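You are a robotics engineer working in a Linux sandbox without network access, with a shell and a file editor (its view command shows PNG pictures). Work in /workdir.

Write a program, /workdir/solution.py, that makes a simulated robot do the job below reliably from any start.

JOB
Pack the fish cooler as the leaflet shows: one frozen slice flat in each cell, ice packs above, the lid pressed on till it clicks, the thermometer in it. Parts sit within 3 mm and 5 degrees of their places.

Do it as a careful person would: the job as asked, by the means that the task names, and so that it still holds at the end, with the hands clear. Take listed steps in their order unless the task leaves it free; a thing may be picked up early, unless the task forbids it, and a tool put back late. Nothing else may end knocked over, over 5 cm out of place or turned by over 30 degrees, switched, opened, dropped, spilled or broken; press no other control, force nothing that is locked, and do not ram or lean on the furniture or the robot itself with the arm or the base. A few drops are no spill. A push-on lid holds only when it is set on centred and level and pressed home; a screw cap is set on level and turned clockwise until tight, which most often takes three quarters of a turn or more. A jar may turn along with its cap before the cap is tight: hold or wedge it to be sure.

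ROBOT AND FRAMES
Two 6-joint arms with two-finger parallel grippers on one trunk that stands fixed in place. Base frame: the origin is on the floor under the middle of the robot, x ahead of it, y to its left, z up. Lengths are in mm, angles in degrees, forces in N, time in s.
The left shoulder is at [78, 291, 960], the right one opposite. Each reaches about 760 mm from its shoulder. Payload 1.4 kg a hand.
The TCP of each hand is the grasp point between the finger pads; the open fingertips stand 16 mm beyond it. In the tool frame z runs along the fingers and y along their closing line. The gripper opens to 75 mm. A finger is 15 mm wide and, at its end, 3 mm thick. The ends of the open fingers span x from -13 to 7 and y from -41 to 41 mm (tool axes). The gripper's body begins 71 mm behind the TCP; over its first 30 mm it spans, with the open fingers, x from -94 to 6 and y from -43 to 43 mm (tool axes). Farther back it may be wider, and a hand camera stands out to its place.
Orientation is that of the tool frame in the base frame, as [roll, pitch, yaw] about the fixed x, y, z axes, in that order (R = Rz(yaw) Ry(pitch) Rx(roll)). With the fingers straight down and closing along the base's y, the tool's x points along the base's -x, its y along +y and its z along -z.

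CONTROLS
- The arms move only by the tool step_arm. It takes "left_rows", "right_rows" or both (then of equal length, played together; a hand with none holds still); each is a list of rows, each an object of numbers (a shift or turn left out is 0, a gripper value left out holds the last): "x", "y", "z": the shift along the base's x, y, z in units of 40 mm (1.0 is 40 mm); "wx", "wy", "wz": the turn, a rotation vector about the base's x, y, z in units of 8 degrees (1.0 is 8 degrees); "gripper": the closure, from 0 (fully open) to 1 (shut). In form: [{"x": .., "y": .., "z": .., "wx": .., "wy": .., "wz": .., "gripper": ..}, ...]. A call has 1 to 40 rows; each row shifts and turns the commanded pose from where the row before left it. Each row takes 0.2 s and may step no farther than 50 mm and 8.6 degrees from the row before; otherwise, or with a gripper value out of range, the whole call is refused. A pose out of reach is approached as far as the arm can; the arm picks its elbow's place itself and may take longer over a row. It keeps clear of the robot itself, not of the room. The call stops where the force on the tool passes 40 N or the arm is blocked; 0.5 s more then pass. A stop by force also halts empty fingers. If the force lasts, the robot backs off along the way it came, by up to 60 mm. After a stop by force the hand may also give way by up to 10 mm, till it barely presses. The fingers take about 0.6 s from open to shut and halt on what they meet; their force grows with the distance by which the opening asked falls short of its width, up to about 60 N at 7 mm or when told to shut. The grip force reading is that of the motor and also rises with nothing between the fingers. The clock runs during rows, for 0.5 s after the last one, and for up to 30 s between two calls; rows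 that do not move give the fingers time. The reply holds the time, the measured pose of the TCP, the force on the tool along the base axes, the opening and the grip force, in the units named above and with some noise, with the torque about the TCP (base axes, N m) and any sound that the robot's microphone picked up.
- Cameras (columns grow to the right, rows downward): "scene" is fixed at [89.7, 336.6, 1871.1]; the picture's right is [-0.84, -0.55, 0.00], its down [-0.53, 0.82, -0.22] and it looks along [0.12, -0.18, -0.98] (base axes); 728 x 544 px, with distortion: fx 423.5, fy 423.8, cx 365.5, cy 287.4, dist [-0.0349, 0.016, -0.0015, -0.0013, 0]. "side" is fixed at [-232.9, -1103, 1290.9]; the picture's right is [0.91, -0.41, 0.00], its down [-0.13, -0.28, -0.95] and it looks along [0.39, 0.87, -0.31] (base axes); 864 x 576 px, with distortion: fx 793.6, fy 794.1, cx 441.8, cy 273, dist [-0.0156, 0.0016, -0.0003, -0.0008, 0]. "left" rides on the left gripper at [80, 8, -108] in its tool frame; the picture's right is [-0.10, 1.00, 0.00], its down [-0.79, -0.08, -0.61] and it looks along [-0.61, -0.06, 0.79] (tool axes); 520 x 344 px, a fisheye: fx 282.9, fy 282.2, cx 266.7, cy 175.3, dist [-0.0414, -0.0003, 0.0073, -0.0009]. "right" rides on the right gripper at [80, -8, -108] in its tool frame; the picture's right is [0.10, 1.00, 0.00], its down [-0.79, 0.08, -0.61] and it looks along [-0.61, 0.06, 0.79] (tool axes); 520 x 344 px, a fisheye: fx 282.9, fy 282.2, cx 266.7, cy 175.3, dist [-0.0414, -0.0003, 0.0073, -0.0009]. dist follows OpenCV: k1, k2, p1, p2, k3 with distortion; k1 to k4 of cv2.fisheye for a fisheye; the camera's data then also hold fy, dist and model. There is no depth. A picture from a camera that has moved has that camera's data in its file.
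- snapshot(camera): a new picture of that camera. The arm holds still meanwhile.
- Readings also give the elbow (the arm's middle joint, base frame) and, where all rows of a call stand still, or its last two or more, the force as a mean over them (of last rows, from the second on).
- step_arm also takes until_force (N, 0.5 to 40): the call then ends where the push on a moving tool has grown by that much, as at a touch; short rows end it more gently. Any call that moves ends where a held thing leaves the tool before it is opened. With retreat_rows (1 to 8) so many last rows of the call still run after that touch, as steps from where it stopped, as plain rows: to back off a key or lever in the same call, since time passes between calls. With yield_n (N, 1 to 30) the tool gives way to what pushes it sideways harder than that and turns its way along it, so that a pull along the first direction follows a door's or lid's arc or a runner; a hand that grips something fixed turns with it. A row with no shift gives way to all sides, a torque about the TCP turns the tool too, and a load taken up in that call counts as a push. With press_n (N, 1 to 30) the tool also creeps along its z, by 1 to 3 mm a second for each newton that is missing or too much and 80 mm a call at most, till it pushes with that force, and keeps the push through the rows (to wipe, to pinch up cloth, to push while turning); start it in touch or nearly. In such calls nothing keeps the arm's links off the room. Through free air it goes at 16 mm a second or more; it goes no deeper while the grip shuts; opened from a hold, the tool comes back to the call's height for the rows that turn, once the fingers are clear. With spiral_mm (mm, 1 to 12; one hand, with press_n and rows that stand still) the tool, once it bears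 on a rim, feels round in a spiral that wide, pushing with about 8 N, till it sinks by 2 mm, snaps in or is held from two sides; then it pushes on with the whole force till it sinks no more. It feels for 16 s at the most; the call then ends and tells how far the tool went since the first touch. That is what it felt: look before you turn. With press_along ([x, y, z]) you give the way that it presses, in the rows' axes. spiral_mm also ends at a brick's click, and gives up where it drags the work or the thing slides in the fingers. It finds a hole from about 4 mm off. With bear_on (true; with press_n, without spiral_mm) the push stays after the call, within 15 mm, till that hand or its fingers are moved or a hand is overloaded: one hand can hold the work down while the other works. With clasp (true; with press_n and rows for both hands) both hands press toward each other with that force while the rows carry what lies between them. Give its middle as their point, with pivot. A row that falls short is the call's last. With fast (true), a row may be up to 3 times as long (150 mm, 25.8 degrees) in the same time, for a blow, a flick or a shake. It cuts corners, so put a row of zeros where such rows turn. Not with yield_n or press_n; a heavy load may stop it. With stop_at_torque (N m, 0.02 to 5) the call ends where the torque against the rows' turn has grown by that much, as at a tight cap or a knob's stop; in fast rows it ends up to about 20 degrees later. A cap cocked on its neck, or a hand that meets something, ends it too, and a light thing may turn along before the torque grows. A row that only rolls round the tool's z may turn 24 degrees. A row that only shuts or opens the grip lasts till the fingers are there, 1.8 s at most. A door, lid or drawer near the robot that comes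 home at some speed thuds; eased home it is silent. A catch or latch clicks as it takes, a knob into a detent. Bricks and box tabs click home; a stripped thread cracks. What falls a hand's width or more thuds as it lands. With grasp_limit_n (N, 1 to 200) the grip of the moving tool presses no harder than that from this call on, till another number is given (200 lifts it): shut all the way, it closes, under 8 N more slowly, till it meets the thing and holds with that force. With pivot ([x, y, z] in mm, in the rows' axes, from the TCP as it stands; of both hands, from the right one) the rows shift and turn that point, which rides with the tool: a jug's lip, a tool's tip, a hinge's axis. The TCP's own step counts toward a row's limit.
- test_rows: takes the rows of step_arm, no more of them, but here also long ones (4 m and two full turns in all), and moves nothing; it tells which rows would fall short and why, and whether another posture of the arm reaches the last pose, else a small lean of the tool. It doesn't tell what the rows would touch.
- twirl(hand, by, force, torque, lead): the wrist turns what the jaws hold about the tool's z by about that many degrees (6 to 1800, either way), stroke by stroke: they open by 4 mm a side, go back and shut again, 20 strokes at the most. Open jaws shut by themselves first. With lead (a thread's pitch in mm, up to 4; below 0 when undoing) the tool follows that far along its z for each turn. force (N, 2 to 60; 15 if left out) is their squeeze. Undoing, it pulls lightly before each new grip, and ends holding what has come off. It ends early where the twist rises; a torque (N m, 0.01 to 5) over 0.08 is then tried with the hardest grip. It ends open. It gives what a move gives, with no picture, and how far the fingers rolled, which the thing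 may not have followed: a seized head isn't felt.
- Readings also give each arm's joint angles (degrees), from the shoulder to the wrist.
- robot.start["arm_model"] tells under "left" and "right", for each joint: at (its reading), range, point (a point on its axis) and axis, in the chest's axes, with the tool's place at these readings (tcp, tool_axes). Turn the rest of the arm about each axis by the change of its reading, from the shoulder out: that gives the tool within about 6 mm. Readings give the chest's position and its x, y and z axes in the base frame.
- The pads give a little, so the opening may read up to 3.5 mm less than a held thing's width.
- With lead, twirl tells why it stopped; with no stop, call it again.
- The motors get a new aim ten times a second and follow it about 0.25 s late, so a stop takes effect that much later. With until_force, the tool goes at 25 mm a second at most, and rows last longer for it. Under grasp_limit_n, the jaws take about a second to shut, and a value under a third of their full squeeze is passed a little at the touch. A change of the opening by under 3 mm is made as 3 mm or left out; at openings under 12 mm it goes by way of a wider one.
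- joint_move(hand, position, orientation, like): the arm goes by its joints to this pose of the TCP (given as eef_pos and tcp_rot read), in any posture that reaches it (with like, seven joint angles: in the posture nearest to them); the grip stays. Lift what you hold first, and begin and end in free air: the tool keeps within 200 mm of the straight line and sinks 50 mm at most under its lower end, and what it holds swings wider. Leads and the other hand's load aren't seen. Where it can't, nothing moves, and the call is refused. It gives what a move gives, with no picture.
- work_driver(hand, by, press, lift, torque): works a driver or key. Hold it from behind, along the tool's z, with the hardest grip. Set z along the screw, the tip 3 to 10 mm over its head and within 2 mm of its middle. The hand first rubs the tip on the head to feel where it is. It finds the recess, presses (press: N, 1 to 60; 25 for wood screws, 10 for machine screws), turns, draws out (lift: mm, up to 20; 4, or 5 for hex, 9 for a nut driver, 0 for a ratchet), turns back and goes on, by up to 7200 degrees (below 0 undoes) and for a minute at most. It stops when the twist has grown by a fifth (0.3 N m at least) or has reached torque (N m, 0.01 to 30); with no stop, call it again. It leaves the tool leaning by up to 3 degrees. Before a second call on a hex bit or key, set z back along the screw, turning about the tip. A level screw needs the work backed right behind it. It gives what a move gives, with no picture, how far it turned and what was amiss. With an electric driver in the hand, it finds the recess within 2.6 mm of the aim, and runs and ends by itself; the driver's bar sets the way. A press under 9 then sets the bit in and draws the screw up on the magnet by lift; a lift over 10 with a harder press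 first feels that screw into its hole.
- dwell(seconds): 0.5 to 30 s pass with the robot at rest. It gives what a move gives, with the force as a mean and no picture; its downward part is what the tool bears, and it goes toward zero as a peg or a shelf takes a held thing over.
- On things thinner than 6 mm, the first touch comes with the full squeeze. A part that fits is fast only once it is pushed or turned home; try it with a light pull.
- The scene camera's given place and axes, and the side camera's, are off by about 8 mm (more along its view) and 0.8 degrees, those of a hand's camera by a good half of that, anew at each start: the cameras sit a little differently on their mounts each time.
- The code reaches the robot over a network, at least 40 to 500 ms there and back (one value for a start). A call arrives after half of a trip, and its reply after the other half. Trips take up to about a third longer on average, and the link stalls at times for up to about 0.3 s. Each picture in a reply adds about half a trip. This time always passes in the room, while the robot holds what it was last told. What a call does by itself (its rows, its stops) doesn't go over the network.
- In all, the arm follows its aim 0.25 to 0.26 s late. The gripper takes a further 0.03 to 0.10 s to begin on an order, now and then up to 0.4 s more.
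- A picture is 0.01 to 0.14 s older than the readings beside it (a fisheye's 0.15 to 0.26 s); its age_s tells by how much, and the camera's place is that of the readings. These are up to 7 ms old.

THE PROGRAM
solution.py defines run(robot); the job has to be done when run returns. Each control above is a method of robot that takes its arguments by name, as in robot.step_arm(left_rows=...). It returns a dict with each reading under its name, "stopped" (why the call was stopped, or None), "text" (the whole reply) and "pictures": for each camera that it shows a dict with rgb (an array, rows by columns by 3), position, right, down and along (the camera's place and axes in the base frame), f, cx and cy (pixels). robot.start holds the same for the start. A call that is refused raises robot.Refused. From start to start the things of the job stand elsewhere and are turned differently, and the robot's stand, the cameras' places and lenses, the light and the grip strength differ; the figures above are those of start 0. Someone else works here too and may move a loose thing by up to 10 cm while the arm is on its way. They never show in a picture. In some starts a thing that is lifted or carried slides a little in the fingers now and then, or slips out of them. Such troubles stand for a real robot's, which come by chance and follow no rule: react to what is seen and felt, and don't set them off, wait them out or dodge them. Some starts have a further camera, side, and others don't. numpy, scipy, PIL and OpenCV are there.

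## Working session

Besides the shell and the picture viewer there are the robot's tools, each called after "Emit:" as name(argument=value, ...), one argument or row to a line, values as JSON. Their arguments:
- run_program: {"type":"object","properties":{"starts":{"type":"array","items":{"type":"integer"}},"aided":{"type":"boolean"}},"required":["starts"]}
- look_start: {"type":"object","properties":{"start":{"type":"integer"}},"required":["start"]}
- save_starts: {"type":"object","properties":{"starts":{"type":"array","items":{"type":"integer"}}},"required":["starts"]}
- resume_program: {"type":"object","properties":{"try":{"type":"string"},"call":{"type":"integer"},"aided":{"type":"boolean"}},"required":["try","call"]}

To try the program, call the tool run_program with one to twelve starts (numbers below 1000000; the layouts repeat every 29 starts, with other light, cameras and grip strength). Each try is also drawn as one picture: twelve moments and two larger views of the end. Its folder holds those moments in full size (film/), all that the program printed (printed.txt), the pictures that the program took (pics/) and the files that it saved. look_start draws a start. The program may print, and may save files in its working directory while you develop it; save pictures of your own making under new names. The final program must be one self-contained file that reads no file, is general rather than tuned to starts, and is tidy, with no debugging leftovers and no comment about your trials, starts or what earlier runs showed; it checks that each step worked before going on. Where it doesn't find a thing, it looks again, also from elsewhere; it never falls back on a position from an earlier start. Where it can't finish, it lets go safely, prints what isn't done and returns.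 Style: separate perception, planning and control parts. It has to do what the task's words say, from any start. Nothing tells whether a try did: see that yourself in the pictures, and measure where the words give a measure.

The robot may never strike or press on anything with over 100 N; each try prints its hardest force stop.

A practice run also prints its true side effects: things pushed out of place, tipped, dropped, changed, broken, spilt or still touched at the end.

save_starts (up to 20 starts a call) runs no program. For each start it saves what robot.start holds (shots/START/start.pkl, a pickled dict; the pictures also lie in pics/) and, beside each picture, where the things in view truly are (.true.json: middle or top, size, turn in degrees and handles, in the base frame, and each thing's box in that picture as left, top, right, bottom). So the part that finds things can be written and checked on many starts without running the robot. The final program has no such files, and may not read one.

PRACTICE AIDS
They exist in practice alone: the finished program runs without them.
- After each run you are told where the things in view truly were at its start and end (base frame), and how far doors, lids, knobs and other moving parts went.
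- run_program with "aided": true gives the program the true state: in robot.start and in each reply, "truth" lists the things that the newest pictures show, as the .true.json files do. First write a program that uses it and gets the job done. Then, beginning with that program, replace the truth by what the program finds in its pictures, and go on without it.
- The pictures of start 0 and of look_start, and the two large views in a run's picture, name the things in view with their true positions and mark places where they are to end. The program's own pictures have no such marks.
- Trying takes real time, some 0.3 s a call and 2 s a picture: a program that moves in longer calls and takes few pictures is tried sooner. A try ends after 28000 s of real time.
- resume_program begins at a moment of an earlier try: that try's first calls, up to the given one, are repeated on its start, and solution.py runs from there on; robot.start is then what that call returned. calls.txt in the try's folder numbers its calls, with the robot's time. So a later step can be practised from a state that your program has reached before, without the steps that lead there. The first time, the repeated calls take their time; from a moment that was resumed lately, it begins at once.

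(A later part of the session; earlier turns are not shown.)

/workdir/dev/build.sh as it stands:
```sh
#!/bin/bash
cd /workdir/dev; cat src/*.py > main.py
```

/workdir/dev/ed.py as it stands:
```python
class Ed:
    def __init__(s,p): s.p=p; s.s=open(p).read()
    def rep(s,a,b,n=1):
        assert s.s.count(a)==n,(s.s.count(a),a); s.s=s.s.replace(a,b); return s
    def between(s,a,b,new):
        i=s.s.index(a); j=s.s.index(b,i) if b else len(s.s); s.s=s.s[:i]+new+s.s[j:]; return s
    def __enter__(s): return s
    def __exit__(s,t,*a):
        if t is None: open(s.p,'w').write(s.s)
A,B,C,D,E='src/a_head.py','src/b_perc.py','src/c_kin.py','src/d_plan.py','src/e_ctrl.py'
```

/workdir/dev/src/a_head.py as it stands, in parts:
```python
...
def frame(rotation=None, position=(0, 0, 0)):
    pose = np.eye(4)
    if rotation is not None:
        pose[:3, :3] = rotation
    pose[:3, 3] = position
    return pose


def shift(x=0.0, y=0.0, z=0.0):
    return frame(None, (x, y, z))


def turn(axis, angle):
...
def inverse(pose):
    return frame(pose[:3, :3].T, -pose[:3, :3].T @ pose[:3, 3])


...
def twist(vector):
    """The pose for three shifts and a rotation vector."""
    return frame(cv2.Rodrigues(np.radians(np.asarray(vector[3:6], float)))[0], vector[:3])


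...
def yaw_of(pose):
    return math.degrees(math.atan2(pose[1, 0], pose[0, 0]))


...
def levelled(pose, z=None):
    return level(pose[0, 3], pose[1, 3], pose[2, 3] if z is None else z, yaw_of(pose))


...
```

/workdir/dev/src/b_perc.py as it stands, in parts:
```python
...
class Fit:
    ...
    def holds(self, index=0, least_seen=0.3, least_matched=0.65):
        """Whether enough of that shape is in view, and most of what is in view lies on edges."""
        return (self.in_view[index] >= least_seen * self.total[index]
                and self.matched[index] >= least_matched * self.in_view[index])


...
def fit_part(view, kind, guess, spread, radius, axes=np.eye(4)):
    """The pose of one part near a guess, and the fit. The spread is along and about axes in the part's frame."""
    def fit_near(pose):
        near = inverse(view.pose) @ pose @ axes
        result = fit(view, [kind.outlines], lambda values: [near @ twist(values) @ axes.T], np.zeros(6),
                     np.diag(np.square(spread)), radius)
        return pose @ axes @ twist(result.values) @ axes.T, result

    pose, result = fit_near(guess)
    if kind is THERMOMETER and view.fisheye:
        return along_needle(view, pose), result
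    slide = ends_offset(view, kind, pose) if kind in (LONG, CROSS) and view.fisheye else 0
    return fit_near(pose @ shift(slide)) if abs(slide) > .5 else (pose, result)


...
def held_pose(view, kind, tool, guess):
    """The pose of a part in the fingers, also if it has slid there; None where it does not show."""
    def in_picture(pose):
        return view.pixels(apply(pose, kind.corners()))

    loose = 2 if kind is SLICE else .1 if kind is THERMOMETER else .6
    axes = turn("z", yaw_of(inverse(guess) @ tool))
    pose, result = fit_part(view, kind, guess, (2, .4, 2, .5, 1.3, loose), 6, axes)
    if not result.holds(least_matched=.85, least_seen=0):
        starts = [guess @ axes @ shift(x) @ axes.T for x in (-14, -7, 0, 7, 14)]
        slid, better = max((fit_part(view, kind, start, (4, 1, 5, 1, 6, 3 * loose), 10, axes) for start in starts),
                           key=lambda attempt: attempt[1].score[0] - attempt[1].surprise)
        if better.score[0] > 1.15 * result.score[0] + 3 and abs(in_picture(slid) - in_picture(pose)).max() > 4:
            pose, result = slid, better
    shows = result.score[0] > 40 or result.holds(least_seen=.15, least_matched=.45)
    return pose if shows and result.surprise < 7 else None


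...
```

View /workdir/v/a.png

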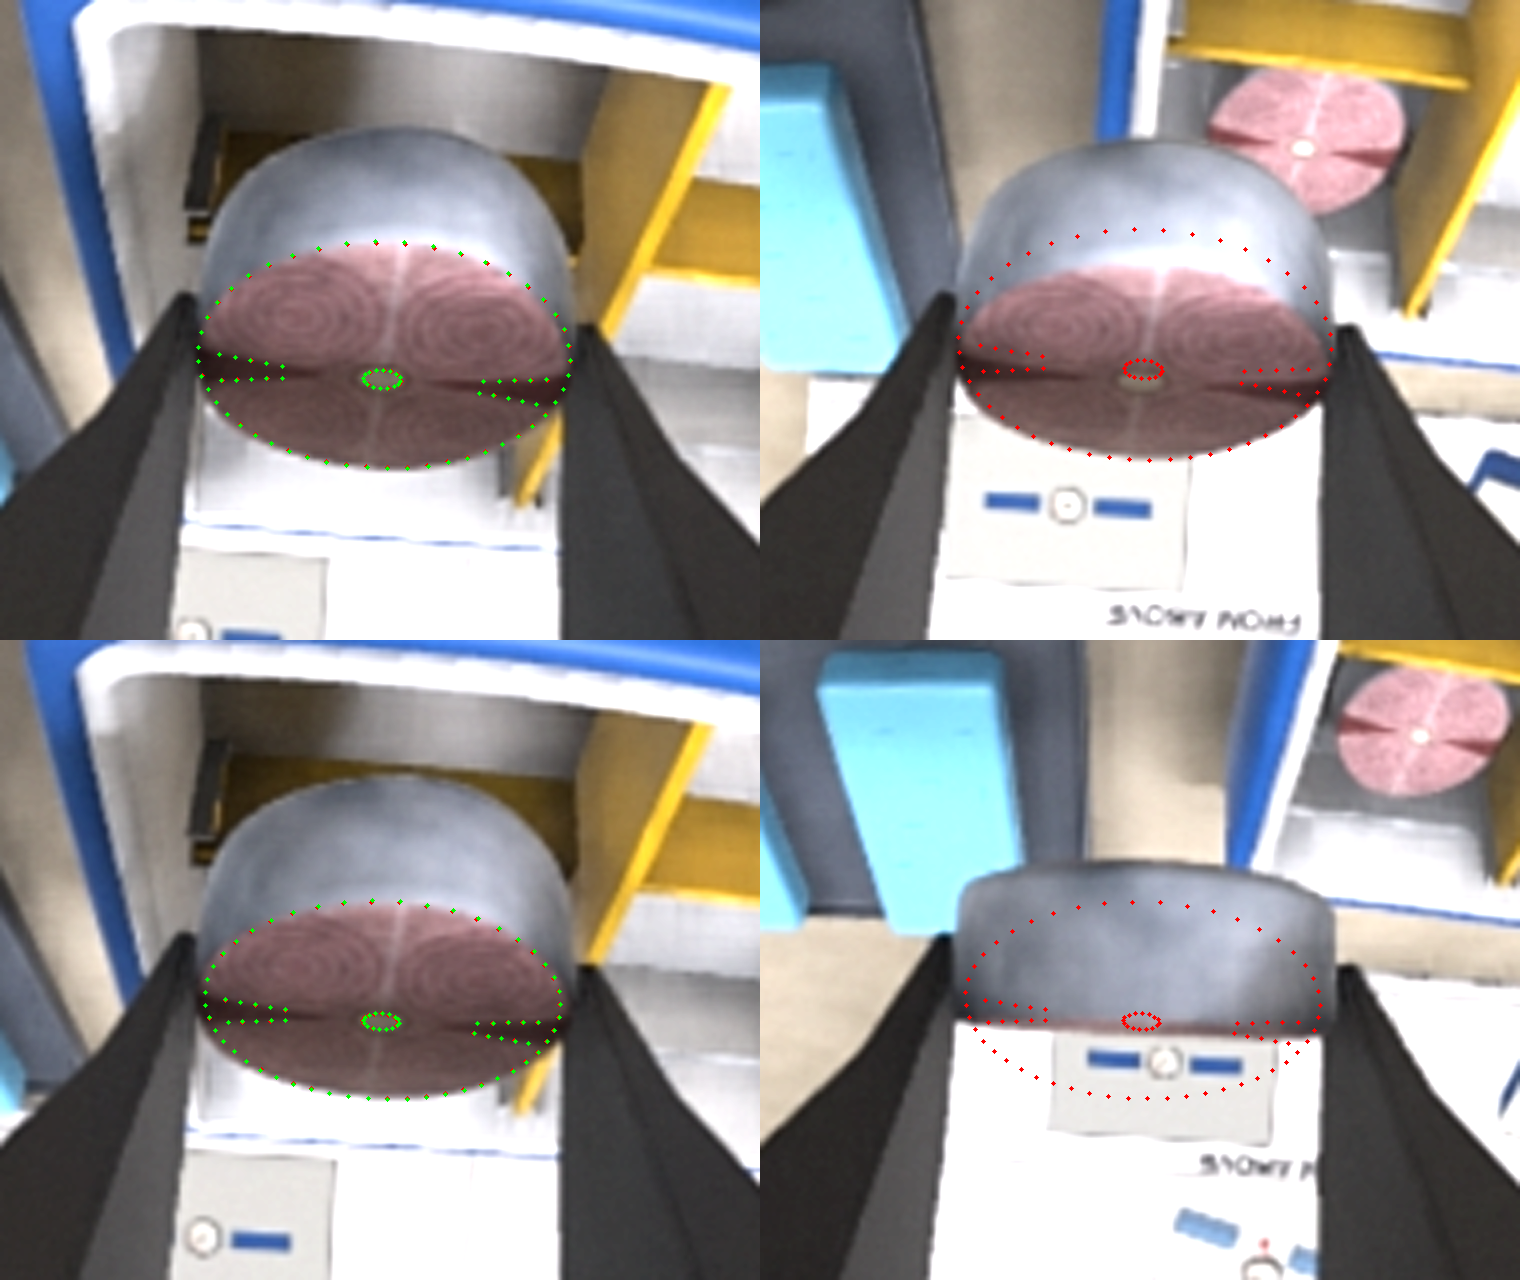

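```bash
cd /workdir/dev; python3 - <<'EOF'
from ed import *
with Ed(B) as e:
    e.rep('''The spread is along and about axes in the part's frame."""''','''The spread is along and about axes set in the part."""''')
    e.rep("[near @ twist(values) @ axes.T]","[near @ twist(values) @ inverse(axes)]")
    e.rep("return pose @ axes @ twist(result.values) @ axes.T, result","return pose @ axes @ twist(result.values) @ inverse(axes), result")
    e.between('''    axes = turn("z", yaw_of(inverse(guess) @ tool))''','''        if better.score''','''    grip = levelled(inverse(guess) @ tool @ shift(z=12))
    pose, result = fit_part(view, kind, guess, (1.6, .4, 1.6, .5, 2, loose), 6, grip)
    if not result.holds(least_matched=.85, least_seen=0):
        slides = [shift(x) for x in (-14, -7, 0, 7, 14)] + [turn("y", pitch) for pitch in (-16, -8, 8, 16)]
        slid, better = max((fit_part(view, kind, guess @ grip @ slide @ inverse(grip), (3, 1, 3, 1, 7, 3 * loose), 10, grip)
                            for slide in slides), key=lambda attempt: attempt[1].score[0] - attempt[1].surprise)
''')
EOF
./build.sh; python3 w5.py sli,ice,lon,cro 015_start0 015_start1 015_start5 015_start28 | cut -c1-125 | grep -E "h1[0-9][0-9]|rms"
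```

```text
_start0 23 lon h127 tilt  0 err [ 0.5 -0.4  4.1] load 19/24 sc19 [-1.7  0.4 -0.3 -0.1  0.5  0.3] base True 182/182 [ 0.3 -1.1
_start0 29 cro h132 tilt  1 err [-1.1 -0.6  5.9] load 20/24 sc20 [-0.9  0.3 -0.8 -0.1  0.3  0.1] base True 181/181 [-1.2  0. 
_start0 34 cro h130 tilt  0 err [-0.1 -0.1 -1.2] load 22/22 sc22 [ 0.1 -0.  -0.3  0.  -0.5  0.1] base True 182/182 [-0.8  0.3
_start0 39 sli h156 tilt  9 err [-0.8 -2.1  0.4] load 29/34 sc62 [ 0.2 -0.1  0.1 -0.1  1.1  0.1] base True 151/151 [-0.1  0.6
_start0 45 sli h119 tilt 14 err [-0.9 -2.9 -1.7] load 27/33 sc60 [-0.4  0.1 -0.1 -0.1 -0.5  2.4] base True 138/138 [ 0.5  1.6
_start0 51 sli h126 tilt  1 err [-0.6 -2.  -1.4] load 28/34 sc55 [ 0.1  0.1  0.8  0.  -0.5  1.4] base True 142/142 [-0.4  0.3
_start0 60 sli h145 tilt  4 err [ 0.1 -3.1 -1.7] load 26/34 sc57 [-0.2 -0.   0.7  0.1 -1.2 -0.5] base True 155/155 [-0.7 -0.5
_start0 66 sli h155 tilt 19 err [-1.7 -0.3  0.5] load 33/34 sc68 [ 0.7 -0.  -0.1  0.  -0.9 -0. ] base True 150/150 [-1.2 -1.1
_start0 77 sli h159 tilt 14 err [ 0.3 -0.3  0.1] load 31/34 sc65 [-0.7 -0.2  0.3 -0.1  1.2  0.7] base True 156/156 [-0.9  3. 
_start0 83 ice h123 tilt 13 err [0.9 0.2 0.8] load 60/60 sc60 [-1.9  0.3 -0.3 -0.  -0.   0.1] base True 140/140 [0.5 0.8 1. ]
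_start0 86 ice h169 tilt  3 err [ 0.4 -1.6 -0.4] load 58/58 sc58 [-0.2 -0.  -0.3 -0.  -0.4  0. ] base True 136/136 [-1.8  0.4
_start0 97 ice h112 tilt 28 err [0.7 0.2 0.3] load 54/62 sc54 [-0.  -0.1  0.5  0.   0.  -0. ] base True 146/146 [ 0.5  1.4 -0
_start0 106 ice h123 tilt 37 err [-1.1 -1.8 -0.5] load 46/58 sc46 [ 3.2  0.7  0.1 -0.  -0.3  0.5] base True 135/138 [-1.8 -0.
_start0 108 ice h110 tilt 36 err [-1.6 -1.9 -1.4] load 43/58 sc43 [-0.4 -0.1 -0.8  0.2  2.2  0.1] base True 137/141 [ 0.2 -0.
_start1 23 lon h148 tilt  0 err [ 1.1  0.8 -0.1] load 24/24 sc24 [ 0.2 -0.1 -0.1  0.   0.6 -0. ] base True 178/178 [-0.1  0.2
_start1 29 cro h110 tilt  0 err [-0.1  0.6 -2.5] load 24/24 sc24 [ 0.  -0.   0.1  0.   0.2 -0.1] base True 158/158 [-1.3 -1.4
_start1 34 cro h111 tilt  0 err [ 1.   0.8 -3.9] load 24/24 sc24 [ 0.3  0.  -0.2 -0.  -0.2  0. ] base True 182/182 [ 1.1  2. 
_start1 39 sli h134 tilt 10 err [ 1.4  1.5 -1. ] load 33/34 sc66 [ 0.9  0.1 -0.8 -0.   2.   0. ] base True 144/144 [ 0.5 -1.9
_start1 45 sli h118 tilt 10 err [-1.6 -1.7 -1. ] load 28/34 sc61 [-0.4 -0.1  0.4  0.  -1.2 -0.1] base True 114/114 [-0.1  4.5
_start1 54 sli h115 tilt 15 err [-0.5 -2.2 -2. ] load 32/34 sc65 [-0.3  0.1  0.1 -0.   1.5  0.1] base True 127/127 [ 0.9  1.9
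_start1 63 sli h122 tilt  4 err [-0.1  1.  -0.6] load 31/34 sc64 [ 0.7 -0.   1.2  0.   0.2 -0.2] base True 133/133 [ 1.6 -0.7
_start1 69 sli h127 tilt  0 err [-1.4  0.5  1. ] load 31/34 sc64 [ 0.2  0.1  0.8  0.  -0.4  0.1] base True 144/144 [-2.1  2.2
_start1 75 sli h126 tilt  0 err [ 0.5 -0.7 -2.5] load 33/36 sc64 [ 0.1  0.   1.3  0.1 -1.4 -0.5] base True 146/146 [ 0.1  0.4
_start1 84 ice h122 tilt 15 err [1.3 1.  0.1] load 64/65 sc64 [-0.2  0.  -1.2 -0.   0.2 -0.1] base True 114/114 [-0.8 -0.1  0
_start1 93 ice h123 tilt 21 err [0.  1.3 0.4] load 54/64 sc54 [-0.  -0.1 -1.2 -0.1  0.1  0. ] base True 130/130 [ 0.6  0.2 -0
_start1 99 ice h122 tilt 37 err [-1.1  0.3  0.6] load 56/62 sc56 [-1.  -0.1  0.1 -0.   0.2  0.3] base True 101/102 [0.  0.9 0
_start1 102 ice h126 tilt 37 err [-0.6  0.7  0.4] load 56/61 sc56 [-0.4  0.1 -0.2  0.   0.1 -0.1] base True 94/94 [-1.6 -0.1 
_start1 105 ice h126 tilt 37 err [-0.9  0.3  0.3] load 57/61 sc57 [-0.5  0.1 -0.2 -0.1  0.1  0. ] base True 92/92 [ 1.2  0.5 
_start1 108 ice h126 tilt 38 err [0.4 1.  0.3] load 56/61 sc56 [-1.   0.  -0.2 -0.1  0.1  0. ] base True 90/90 [ 0.4 -0.1 -0.
_start1 114 ice h129 tilt 36 err [-1.1 -1.2 -0.2] load 53/61 sc53 [ 0.2  0.  -0.8  0.1  0.2 -0.1] base True 108/118 [0.5 0.9 
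_start5 25 lon h127 tilt  1 err [0.1 0.1 2.4] load 24/24 sc24 [ 1.3 -0.1  0.4  0.   0.4 -0. ] base True 177/177 [ 2.8 -1.6 -0
_start5 31 cro h131 tilt  9 err [ 1.1 -0.   1.6] load 22/22 sc22 [-0.2  0.  -0.4 -0.  -1.2 -0. ] base True 177/177 [-0.5  0.5
_start5 36 cro h105 tilt 16 err [0.5 0.2 1.7] load 20/20 sc20 [ 0.1  0.  -0.4 -0.  -1.2 -0.1] base True 160/160 [-1.3 -1.2  0
_start5 41 sli h166 tilt 24 err [-1.2 -5.2 -2. ] load 22/35 sc56 [-0.8 -0.2 -0.3 -0.1 -1.5  0.4] base True 157/157 [-0.5  1.9
_start5 43 sli h111 tilt 22 err [-1.7 -4.3 -2. ] load 27/35 sc62 [-0.2  0.1  0.2  0.  -0.1  0.1] base True 138/138 [ 0.4 -2.9
_start5 49 sli h169 tilt 28 err [-1.7 -1.2 -1.2] load 15/32 sc51 [-0.2  0.2 -0.7 -0.1  0.1 -0.1] base True 155/155 [-0.3 -0.6
_start5 52 sli h128 tilt 28 err [-0.9 -0.9 -0.5] load 15/33 sc51 [-0.8  0.1  1.   0.  -2.6  0. ] base True 139/139 [ 2.2 -3.2
_start5 55 sli h161 tilt 30 err [ 0.6 -7.9 -4.6] load 0/36 sc19 none base True 158/158 [ 1.3 -2.  -0.3]
_start5 56 sli h161 tilt 30 err [ 0.5 -7.9 -4.6] load 0/36 sc19 none base True 158/158 [ 1.3 -2.  -0.4]
_start5 60 sli h171 tilt 28 err [0.2 1.3 0.3] load 19/33 sc53 [ 0.1  0.1  0.2  0.  -0.5 -0.1] base True 157/157 [ 0.1 -1.2 -0
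_start5 63 sli h131 tilt 26 err [-0.3  1.7  0.5] load 18/33 sc53 [ 0.4 -0.   0.8  0.   1.5  0.1] base True 139/139 [ 2.3 -2.2
start28 23 lon h128 tilt  0 err [ 0.1 -0.  -0.4] load 18/24 sc18 [ 0.6 -0.3  0.7  0.  -0.1 -0.2] base True 174/174 [-0.  -2.1
start28 29 cro h130 tilt  1 err [-0.7 -1.9 -0.5] load 24/24 sc24 [-0.4 -0.1 -0.2  0.  -1.  -0.1] base True 182/182 [-1.5 -1.7
start28 34 cro h130 tilt  1 err [ 0.  -0.5 -2.3] load 24/24 sc24 [-0.4 -0.  -0.2  0.  -0.9  0. ] base True 182/182 [-0.5  1.1
start28 42 sli h125 tilt  4 err [ 1.  -1.3  0.5] load 32/34 sc66 [ 0.1  0.2  0.3  0.   0.4 -0.2] base True 141/141 [-0.2 -1.3
long divider 4 rms [1.2 0.5 2.6]
cross divider 8 rms [0.6 0.7 2.4]
slice 19 rms [0.8 2.6 1.7]
ice pack 13 rms [0.6 1.3 0.7]
```

```bash
cd /workdir; cat solution.py; cat dev/build.sh; wc -l dev/src/*; cat dev/hook.py
```

```text
import sys; sys.path.insert(0,'/workdir/dev')
import hook
from main import *
def run(robot):
    hook.ST['max_sb']=7
    hook.go(robot,lambda P:print('LEFT',[s.kind.name for s in P.pack()]))
#!/bin/bash
cd /workdir/dev; cat src/*.py > main.py
  108 dev/src/a_head.py
  545 dev/src/b_perc.py
  202 dev/src/c_kin.py
  201 dev/src/d_plan.py
  646 dev/src/e_ctrl.py
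 1702 total
"""Development wrapper: logs calls, fits and overlays; the program itself is main.py."""
import sys, pickle, time, traceback, os, functools, shutil
import main
from main import *
np.set_printoptions(precision=1,suppress=True,linewidth=220)
LOG=None; ST=dict(n=-1,calls=0,view=None,truth=None,img=None,t=0,tag='',depth=0); MOT=[]
class Abort(BaseException): pass
def log(*a): print(f"[{ST['calls']}/{ST['t']:.0f}s]",*a,file=LOG,flush=True)
def p4(T): return '(%.1f %.1f %.1f y%.1f l%.1f)'%(*T[:3,3],yaw_of(T),lean_of(T))
def truths(kind):
    out=[]
    for t in ST['truth'] or []:
        if kind.name in t['name']:
            out.append(level(t['centre'][0],t['centre'][1],t['centre'][2]-kind.size[2]/2,t['yaw']+(90 if kind in(SLICE,ICE) else 0)))
    return out
def flush():
    if ST['img'] is not None:
        cv2.putText(ST['img'],f"{ST['n']} {ST['tag']}",(5,22),0,.7,(0,255,0),2); cv2.imwrite(f"o/{ST['n']:03d}.jpg",ST['img'])
def wrap(owner,name,after=None,before=None):
    f=getattr(owner,name)
    @functools.wraps(f)
    def g(*a,**k):
        if before: before(*a,**k)
        r=f(*a,**k)
        if after: after(r,*a,**k)
        return r
    setattr(owner,name,g)
def install():
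    global LOG
    LOG=open('log.txt','w'); os.makedirs('o',exist_ok=True); os.makedirs('raw',exist_ok=True); shutil.copy(main.__file__,'main_copy.py')
    def snapshot(self,camera):
        flush(); r=self.robot.snapshot(camera=camera); ST['calls']+=1; ST['n']+=1; ST['truth']=r.get('truth'); p=r['pictures'][camera]
        ST['img']=cv2.resize(p['rgb'][...,::-1].copy(),None,fx=1.5,fy=1.5,interpolation=cv2.INTER_CUBIC); ST['rgb']=p['rgb']
        ST['tag']=[f.name for f in traceback.extract_stack() if f.filename.endswith(('main.py','solution.py')) and f.name not in('look','g','look_at','sight_cooler')][-1]
        arm=ST['packer'].arms.get(camera)
        pickle.dump(dict(pic=p,truth=ST['truth'],model=arm and arm.model,load=arm and arm.load and (arm.load.kind.name,arm.load.pose),base=ST['packer'].base and ST['packer'].base.pose,reply={k:v for k,v in self.reply.items() if k not in('pictures','truth','arm_model')}),open(f"raw/{ST['n']:03d}.pkl",'wb'))
        log('PIC',ST['n'],camera,ST['tag']); return p
    Link.snapshot=snapshot
    def stepped(r,self,hand,rows,**k):
        ST['calls']+=1; q=self.reply; ST['t']=q['time_s']; arm=ST['packer'].arms[hand]
        MOT.append(dict(hand=hand,cmd=arm.command.copy(),read=arm.reading(),true=arm.pose(),F=q[hand+'_force'],M=q[hand+'_ft_torque'],n=len(rows),call=ST['calls'],w=q[hand+'_grip_width'],who=[f.name for f in traceback.extract_stack() if f.name not in('g','nudge','_play','stepped')][-1]))
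        extra=[l for l in q['text'].split('\n') if not l.startswith(('left','right','time_s','chest'))]
        extra=[l for l in extra if any(w in l.lower() for w in('sound','click','thud','stop','heard','short','reach'))]
        if r or extra: log('   !!',r,extra)
    wrap(Link,'step',stepped)
    def a_nudge(r,self,*a,**k):
        if 'press' in [f.name for f in traceback.extract_stack()]: log('      p',p4(self.pose()),'lag %.1f'%self.lag(),self.link.reply[self.hand+'_force'])
    wrap(Arm,'nudge',a_nudge)
    f0=main.fit
    def fit(view,shapes,poses_for,*a,**k):
        r=f0(view,shapes,poses_for,*a,**k); ST['fit']=r
        if ST['img'] is not None and view.rgb.shape[:2]==ST['rgb'].shape[:2] and view.fisheye and np.array_equal(view.rgb[::40,::40],ST['rgb'][::40,::40]) and r.matched.sum()>.5*r.in_view.sum():
            for sh,T in zip(shapes,poses_for(r.values)):
                for ol in sh:
                    u=view.project(apply(T,ol.seen_from(inverse(T)[:3,3])[0]))
                    for x,c in zip(u,view.is_clear(u)):
                        if c: cv2.circle(ST['img'],tuple(np.round(((x+.5)*1.5-.5)*16).astype(int)),12,(0,255,0),-1,cv2.LINE_AA,4)
        return r
    main.fit=fit
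    def fs():
        r=ST['fit']; return f"m{r.matched[0]:.0f}/{r.in_view[0]:.0f}/{r.total[0]:.0f} s{r.surprise:.1f}"
    def a_refit(r,view,kind,guess,*a,**k):
        log('   refit',kind.name,fs(),'NONE' if r is None else p4(r)+' d'+str(untwist(inverse(guess)@r)))
    wrap(main,'refit',a_refit)
    wrap(main,'held_pose',lambda r,view,kind,tool,guess: log('   load',fs(),'NONE' if r is None else untwist(inverse(guess)@r)))
    def a_seat(r,view,kind,base,seat,guess):
        tb,tp=truths(BASE),truths(kind); o=''
        if tb and tp:
            S=aligned(tb[0],base.pose)@seat; t=min(tp,key=lambda t:apart(t,S)); o='truth '+str(untwist(inverse(S)@aligned(t,S))[[0,1,2,5]])
        log('  SEAT',kind.name,seat[:2,3],None if r is None else untwist(r),o)
    wrap(main,'seat_offset',a_seat)
    wrap(Calibration,'add',lambda r,self,*a: log('   cal',r,f"{ST['fit'].matched.sum():.0f}/{ST['fit'].in_view.sum():.0f} s{ST['fit'].surprise:.1f}"))
    wrap(Packer,'calibrate',lambda r,self,h: log('CAL',h,self.models[h].values*np.r_[[1]*6,[10]*3,[1]*9]))
    wrap(Packer,'find_parts',lambda r,self: log('PARTS',' '.join(p.kind.name[:3]+str(np.r_[p.pose[:2,3],yaw_of(p.pose)].round().astype(int)) for p in [self.base]+self.parts)))
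    mv=lambda m,*a,**k: log('MOVE',None if m is None else f'{m.part.kind.name} {m.hand} tilt {m.grasp.tilt} cost {m.cost:.1f} {p4(m.part.pose)} -> {p4(m.goal)} seat {m.seat}')
    wrap(main,'next_move',mv); wrap(main,'cooler_move',mv)
    def b_calls(*a,**k): ST['c0']=ST['calls']
    for nm in ('settle','lower','drag'):
        wrap(Arm,nm,lambda r,self,t,*a,nm=nm,**k: log('  ',nm,ST['calls']-ST['c0'],self.error(t),'lag %.1f'%self.lag(),self.link.reply[self.hand+'_force'] if nm!='settle' else ''),b_calls)
    wrap(Arm,'grip',lambda r,self,o,f=None: log('   grip %.0f'%o,'->',self.opening(),self.link.reply[self.hand+'_finger_force']))
    wrap(Arm,'press',lambda r,self,d: log('   PRESS',d,'clicks',self.link.clicks,p4(ST['p0']),'->',p4(self.pose())),lambda self,d: ST.update(p0=self.pose()))
    def a_ends(r,*a):
        if abs(r)>.5: log('   ends',r)
    wrap(main,'ends_offset',a_ends)
    wrap(Packer,'slide',before=lambda self,st,i: log('SLIDE',st.kind.name,i))
    def init(self,*a):
        Exception.__init__(self,*a); log('SETBACK',*a); ST['sb']=ST.get('sb',0)+1
        if ST['sb']>ST.get('max_sb',8): raise Abort()
    Setback.__init__=init
    def save(self,*a,**k):
        link=self.link; robot,reply=link.robot,link.reply; link.robot=None
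        pickle.dump(self,open(f"state_{ST['calls']}.pkl",'wb')); link.robot=robot; log('STATE',ST['calls'],a[0].kind.name if a else '')
    for nm in ('advance','slide_cooler'):
        if hasattr(Packer,nm): wrap(Packer,nm,before=save)
def load(state):
    P=pickle.load(open(state,'rb')); byname={k.name:k for k in KINDS+(CLOSED,)}
    for p in P.parts+[P.base]: p.kind=byname[p.kind.name]
    return P
def go(robot,job,state=None):
    install(); t0=time.process_time()
    if state:
        P=load(state); P.link.robot=robot; ST['calls']=int(state.split('_')[-1][:-4])
    else: P=Packer(robot)
    ST['packer']=P
    try: job(P)
    except Abort: print('ABORTED after too many setbacks')
    except Exception: log(traceback.format_exc()); print(traceback.format_exc()[-400:])
    flush(); pickle.dump(MOT,open('mot.pkl','wb')); log('END cpu %.0f'%(time.process_time()-t0))
```

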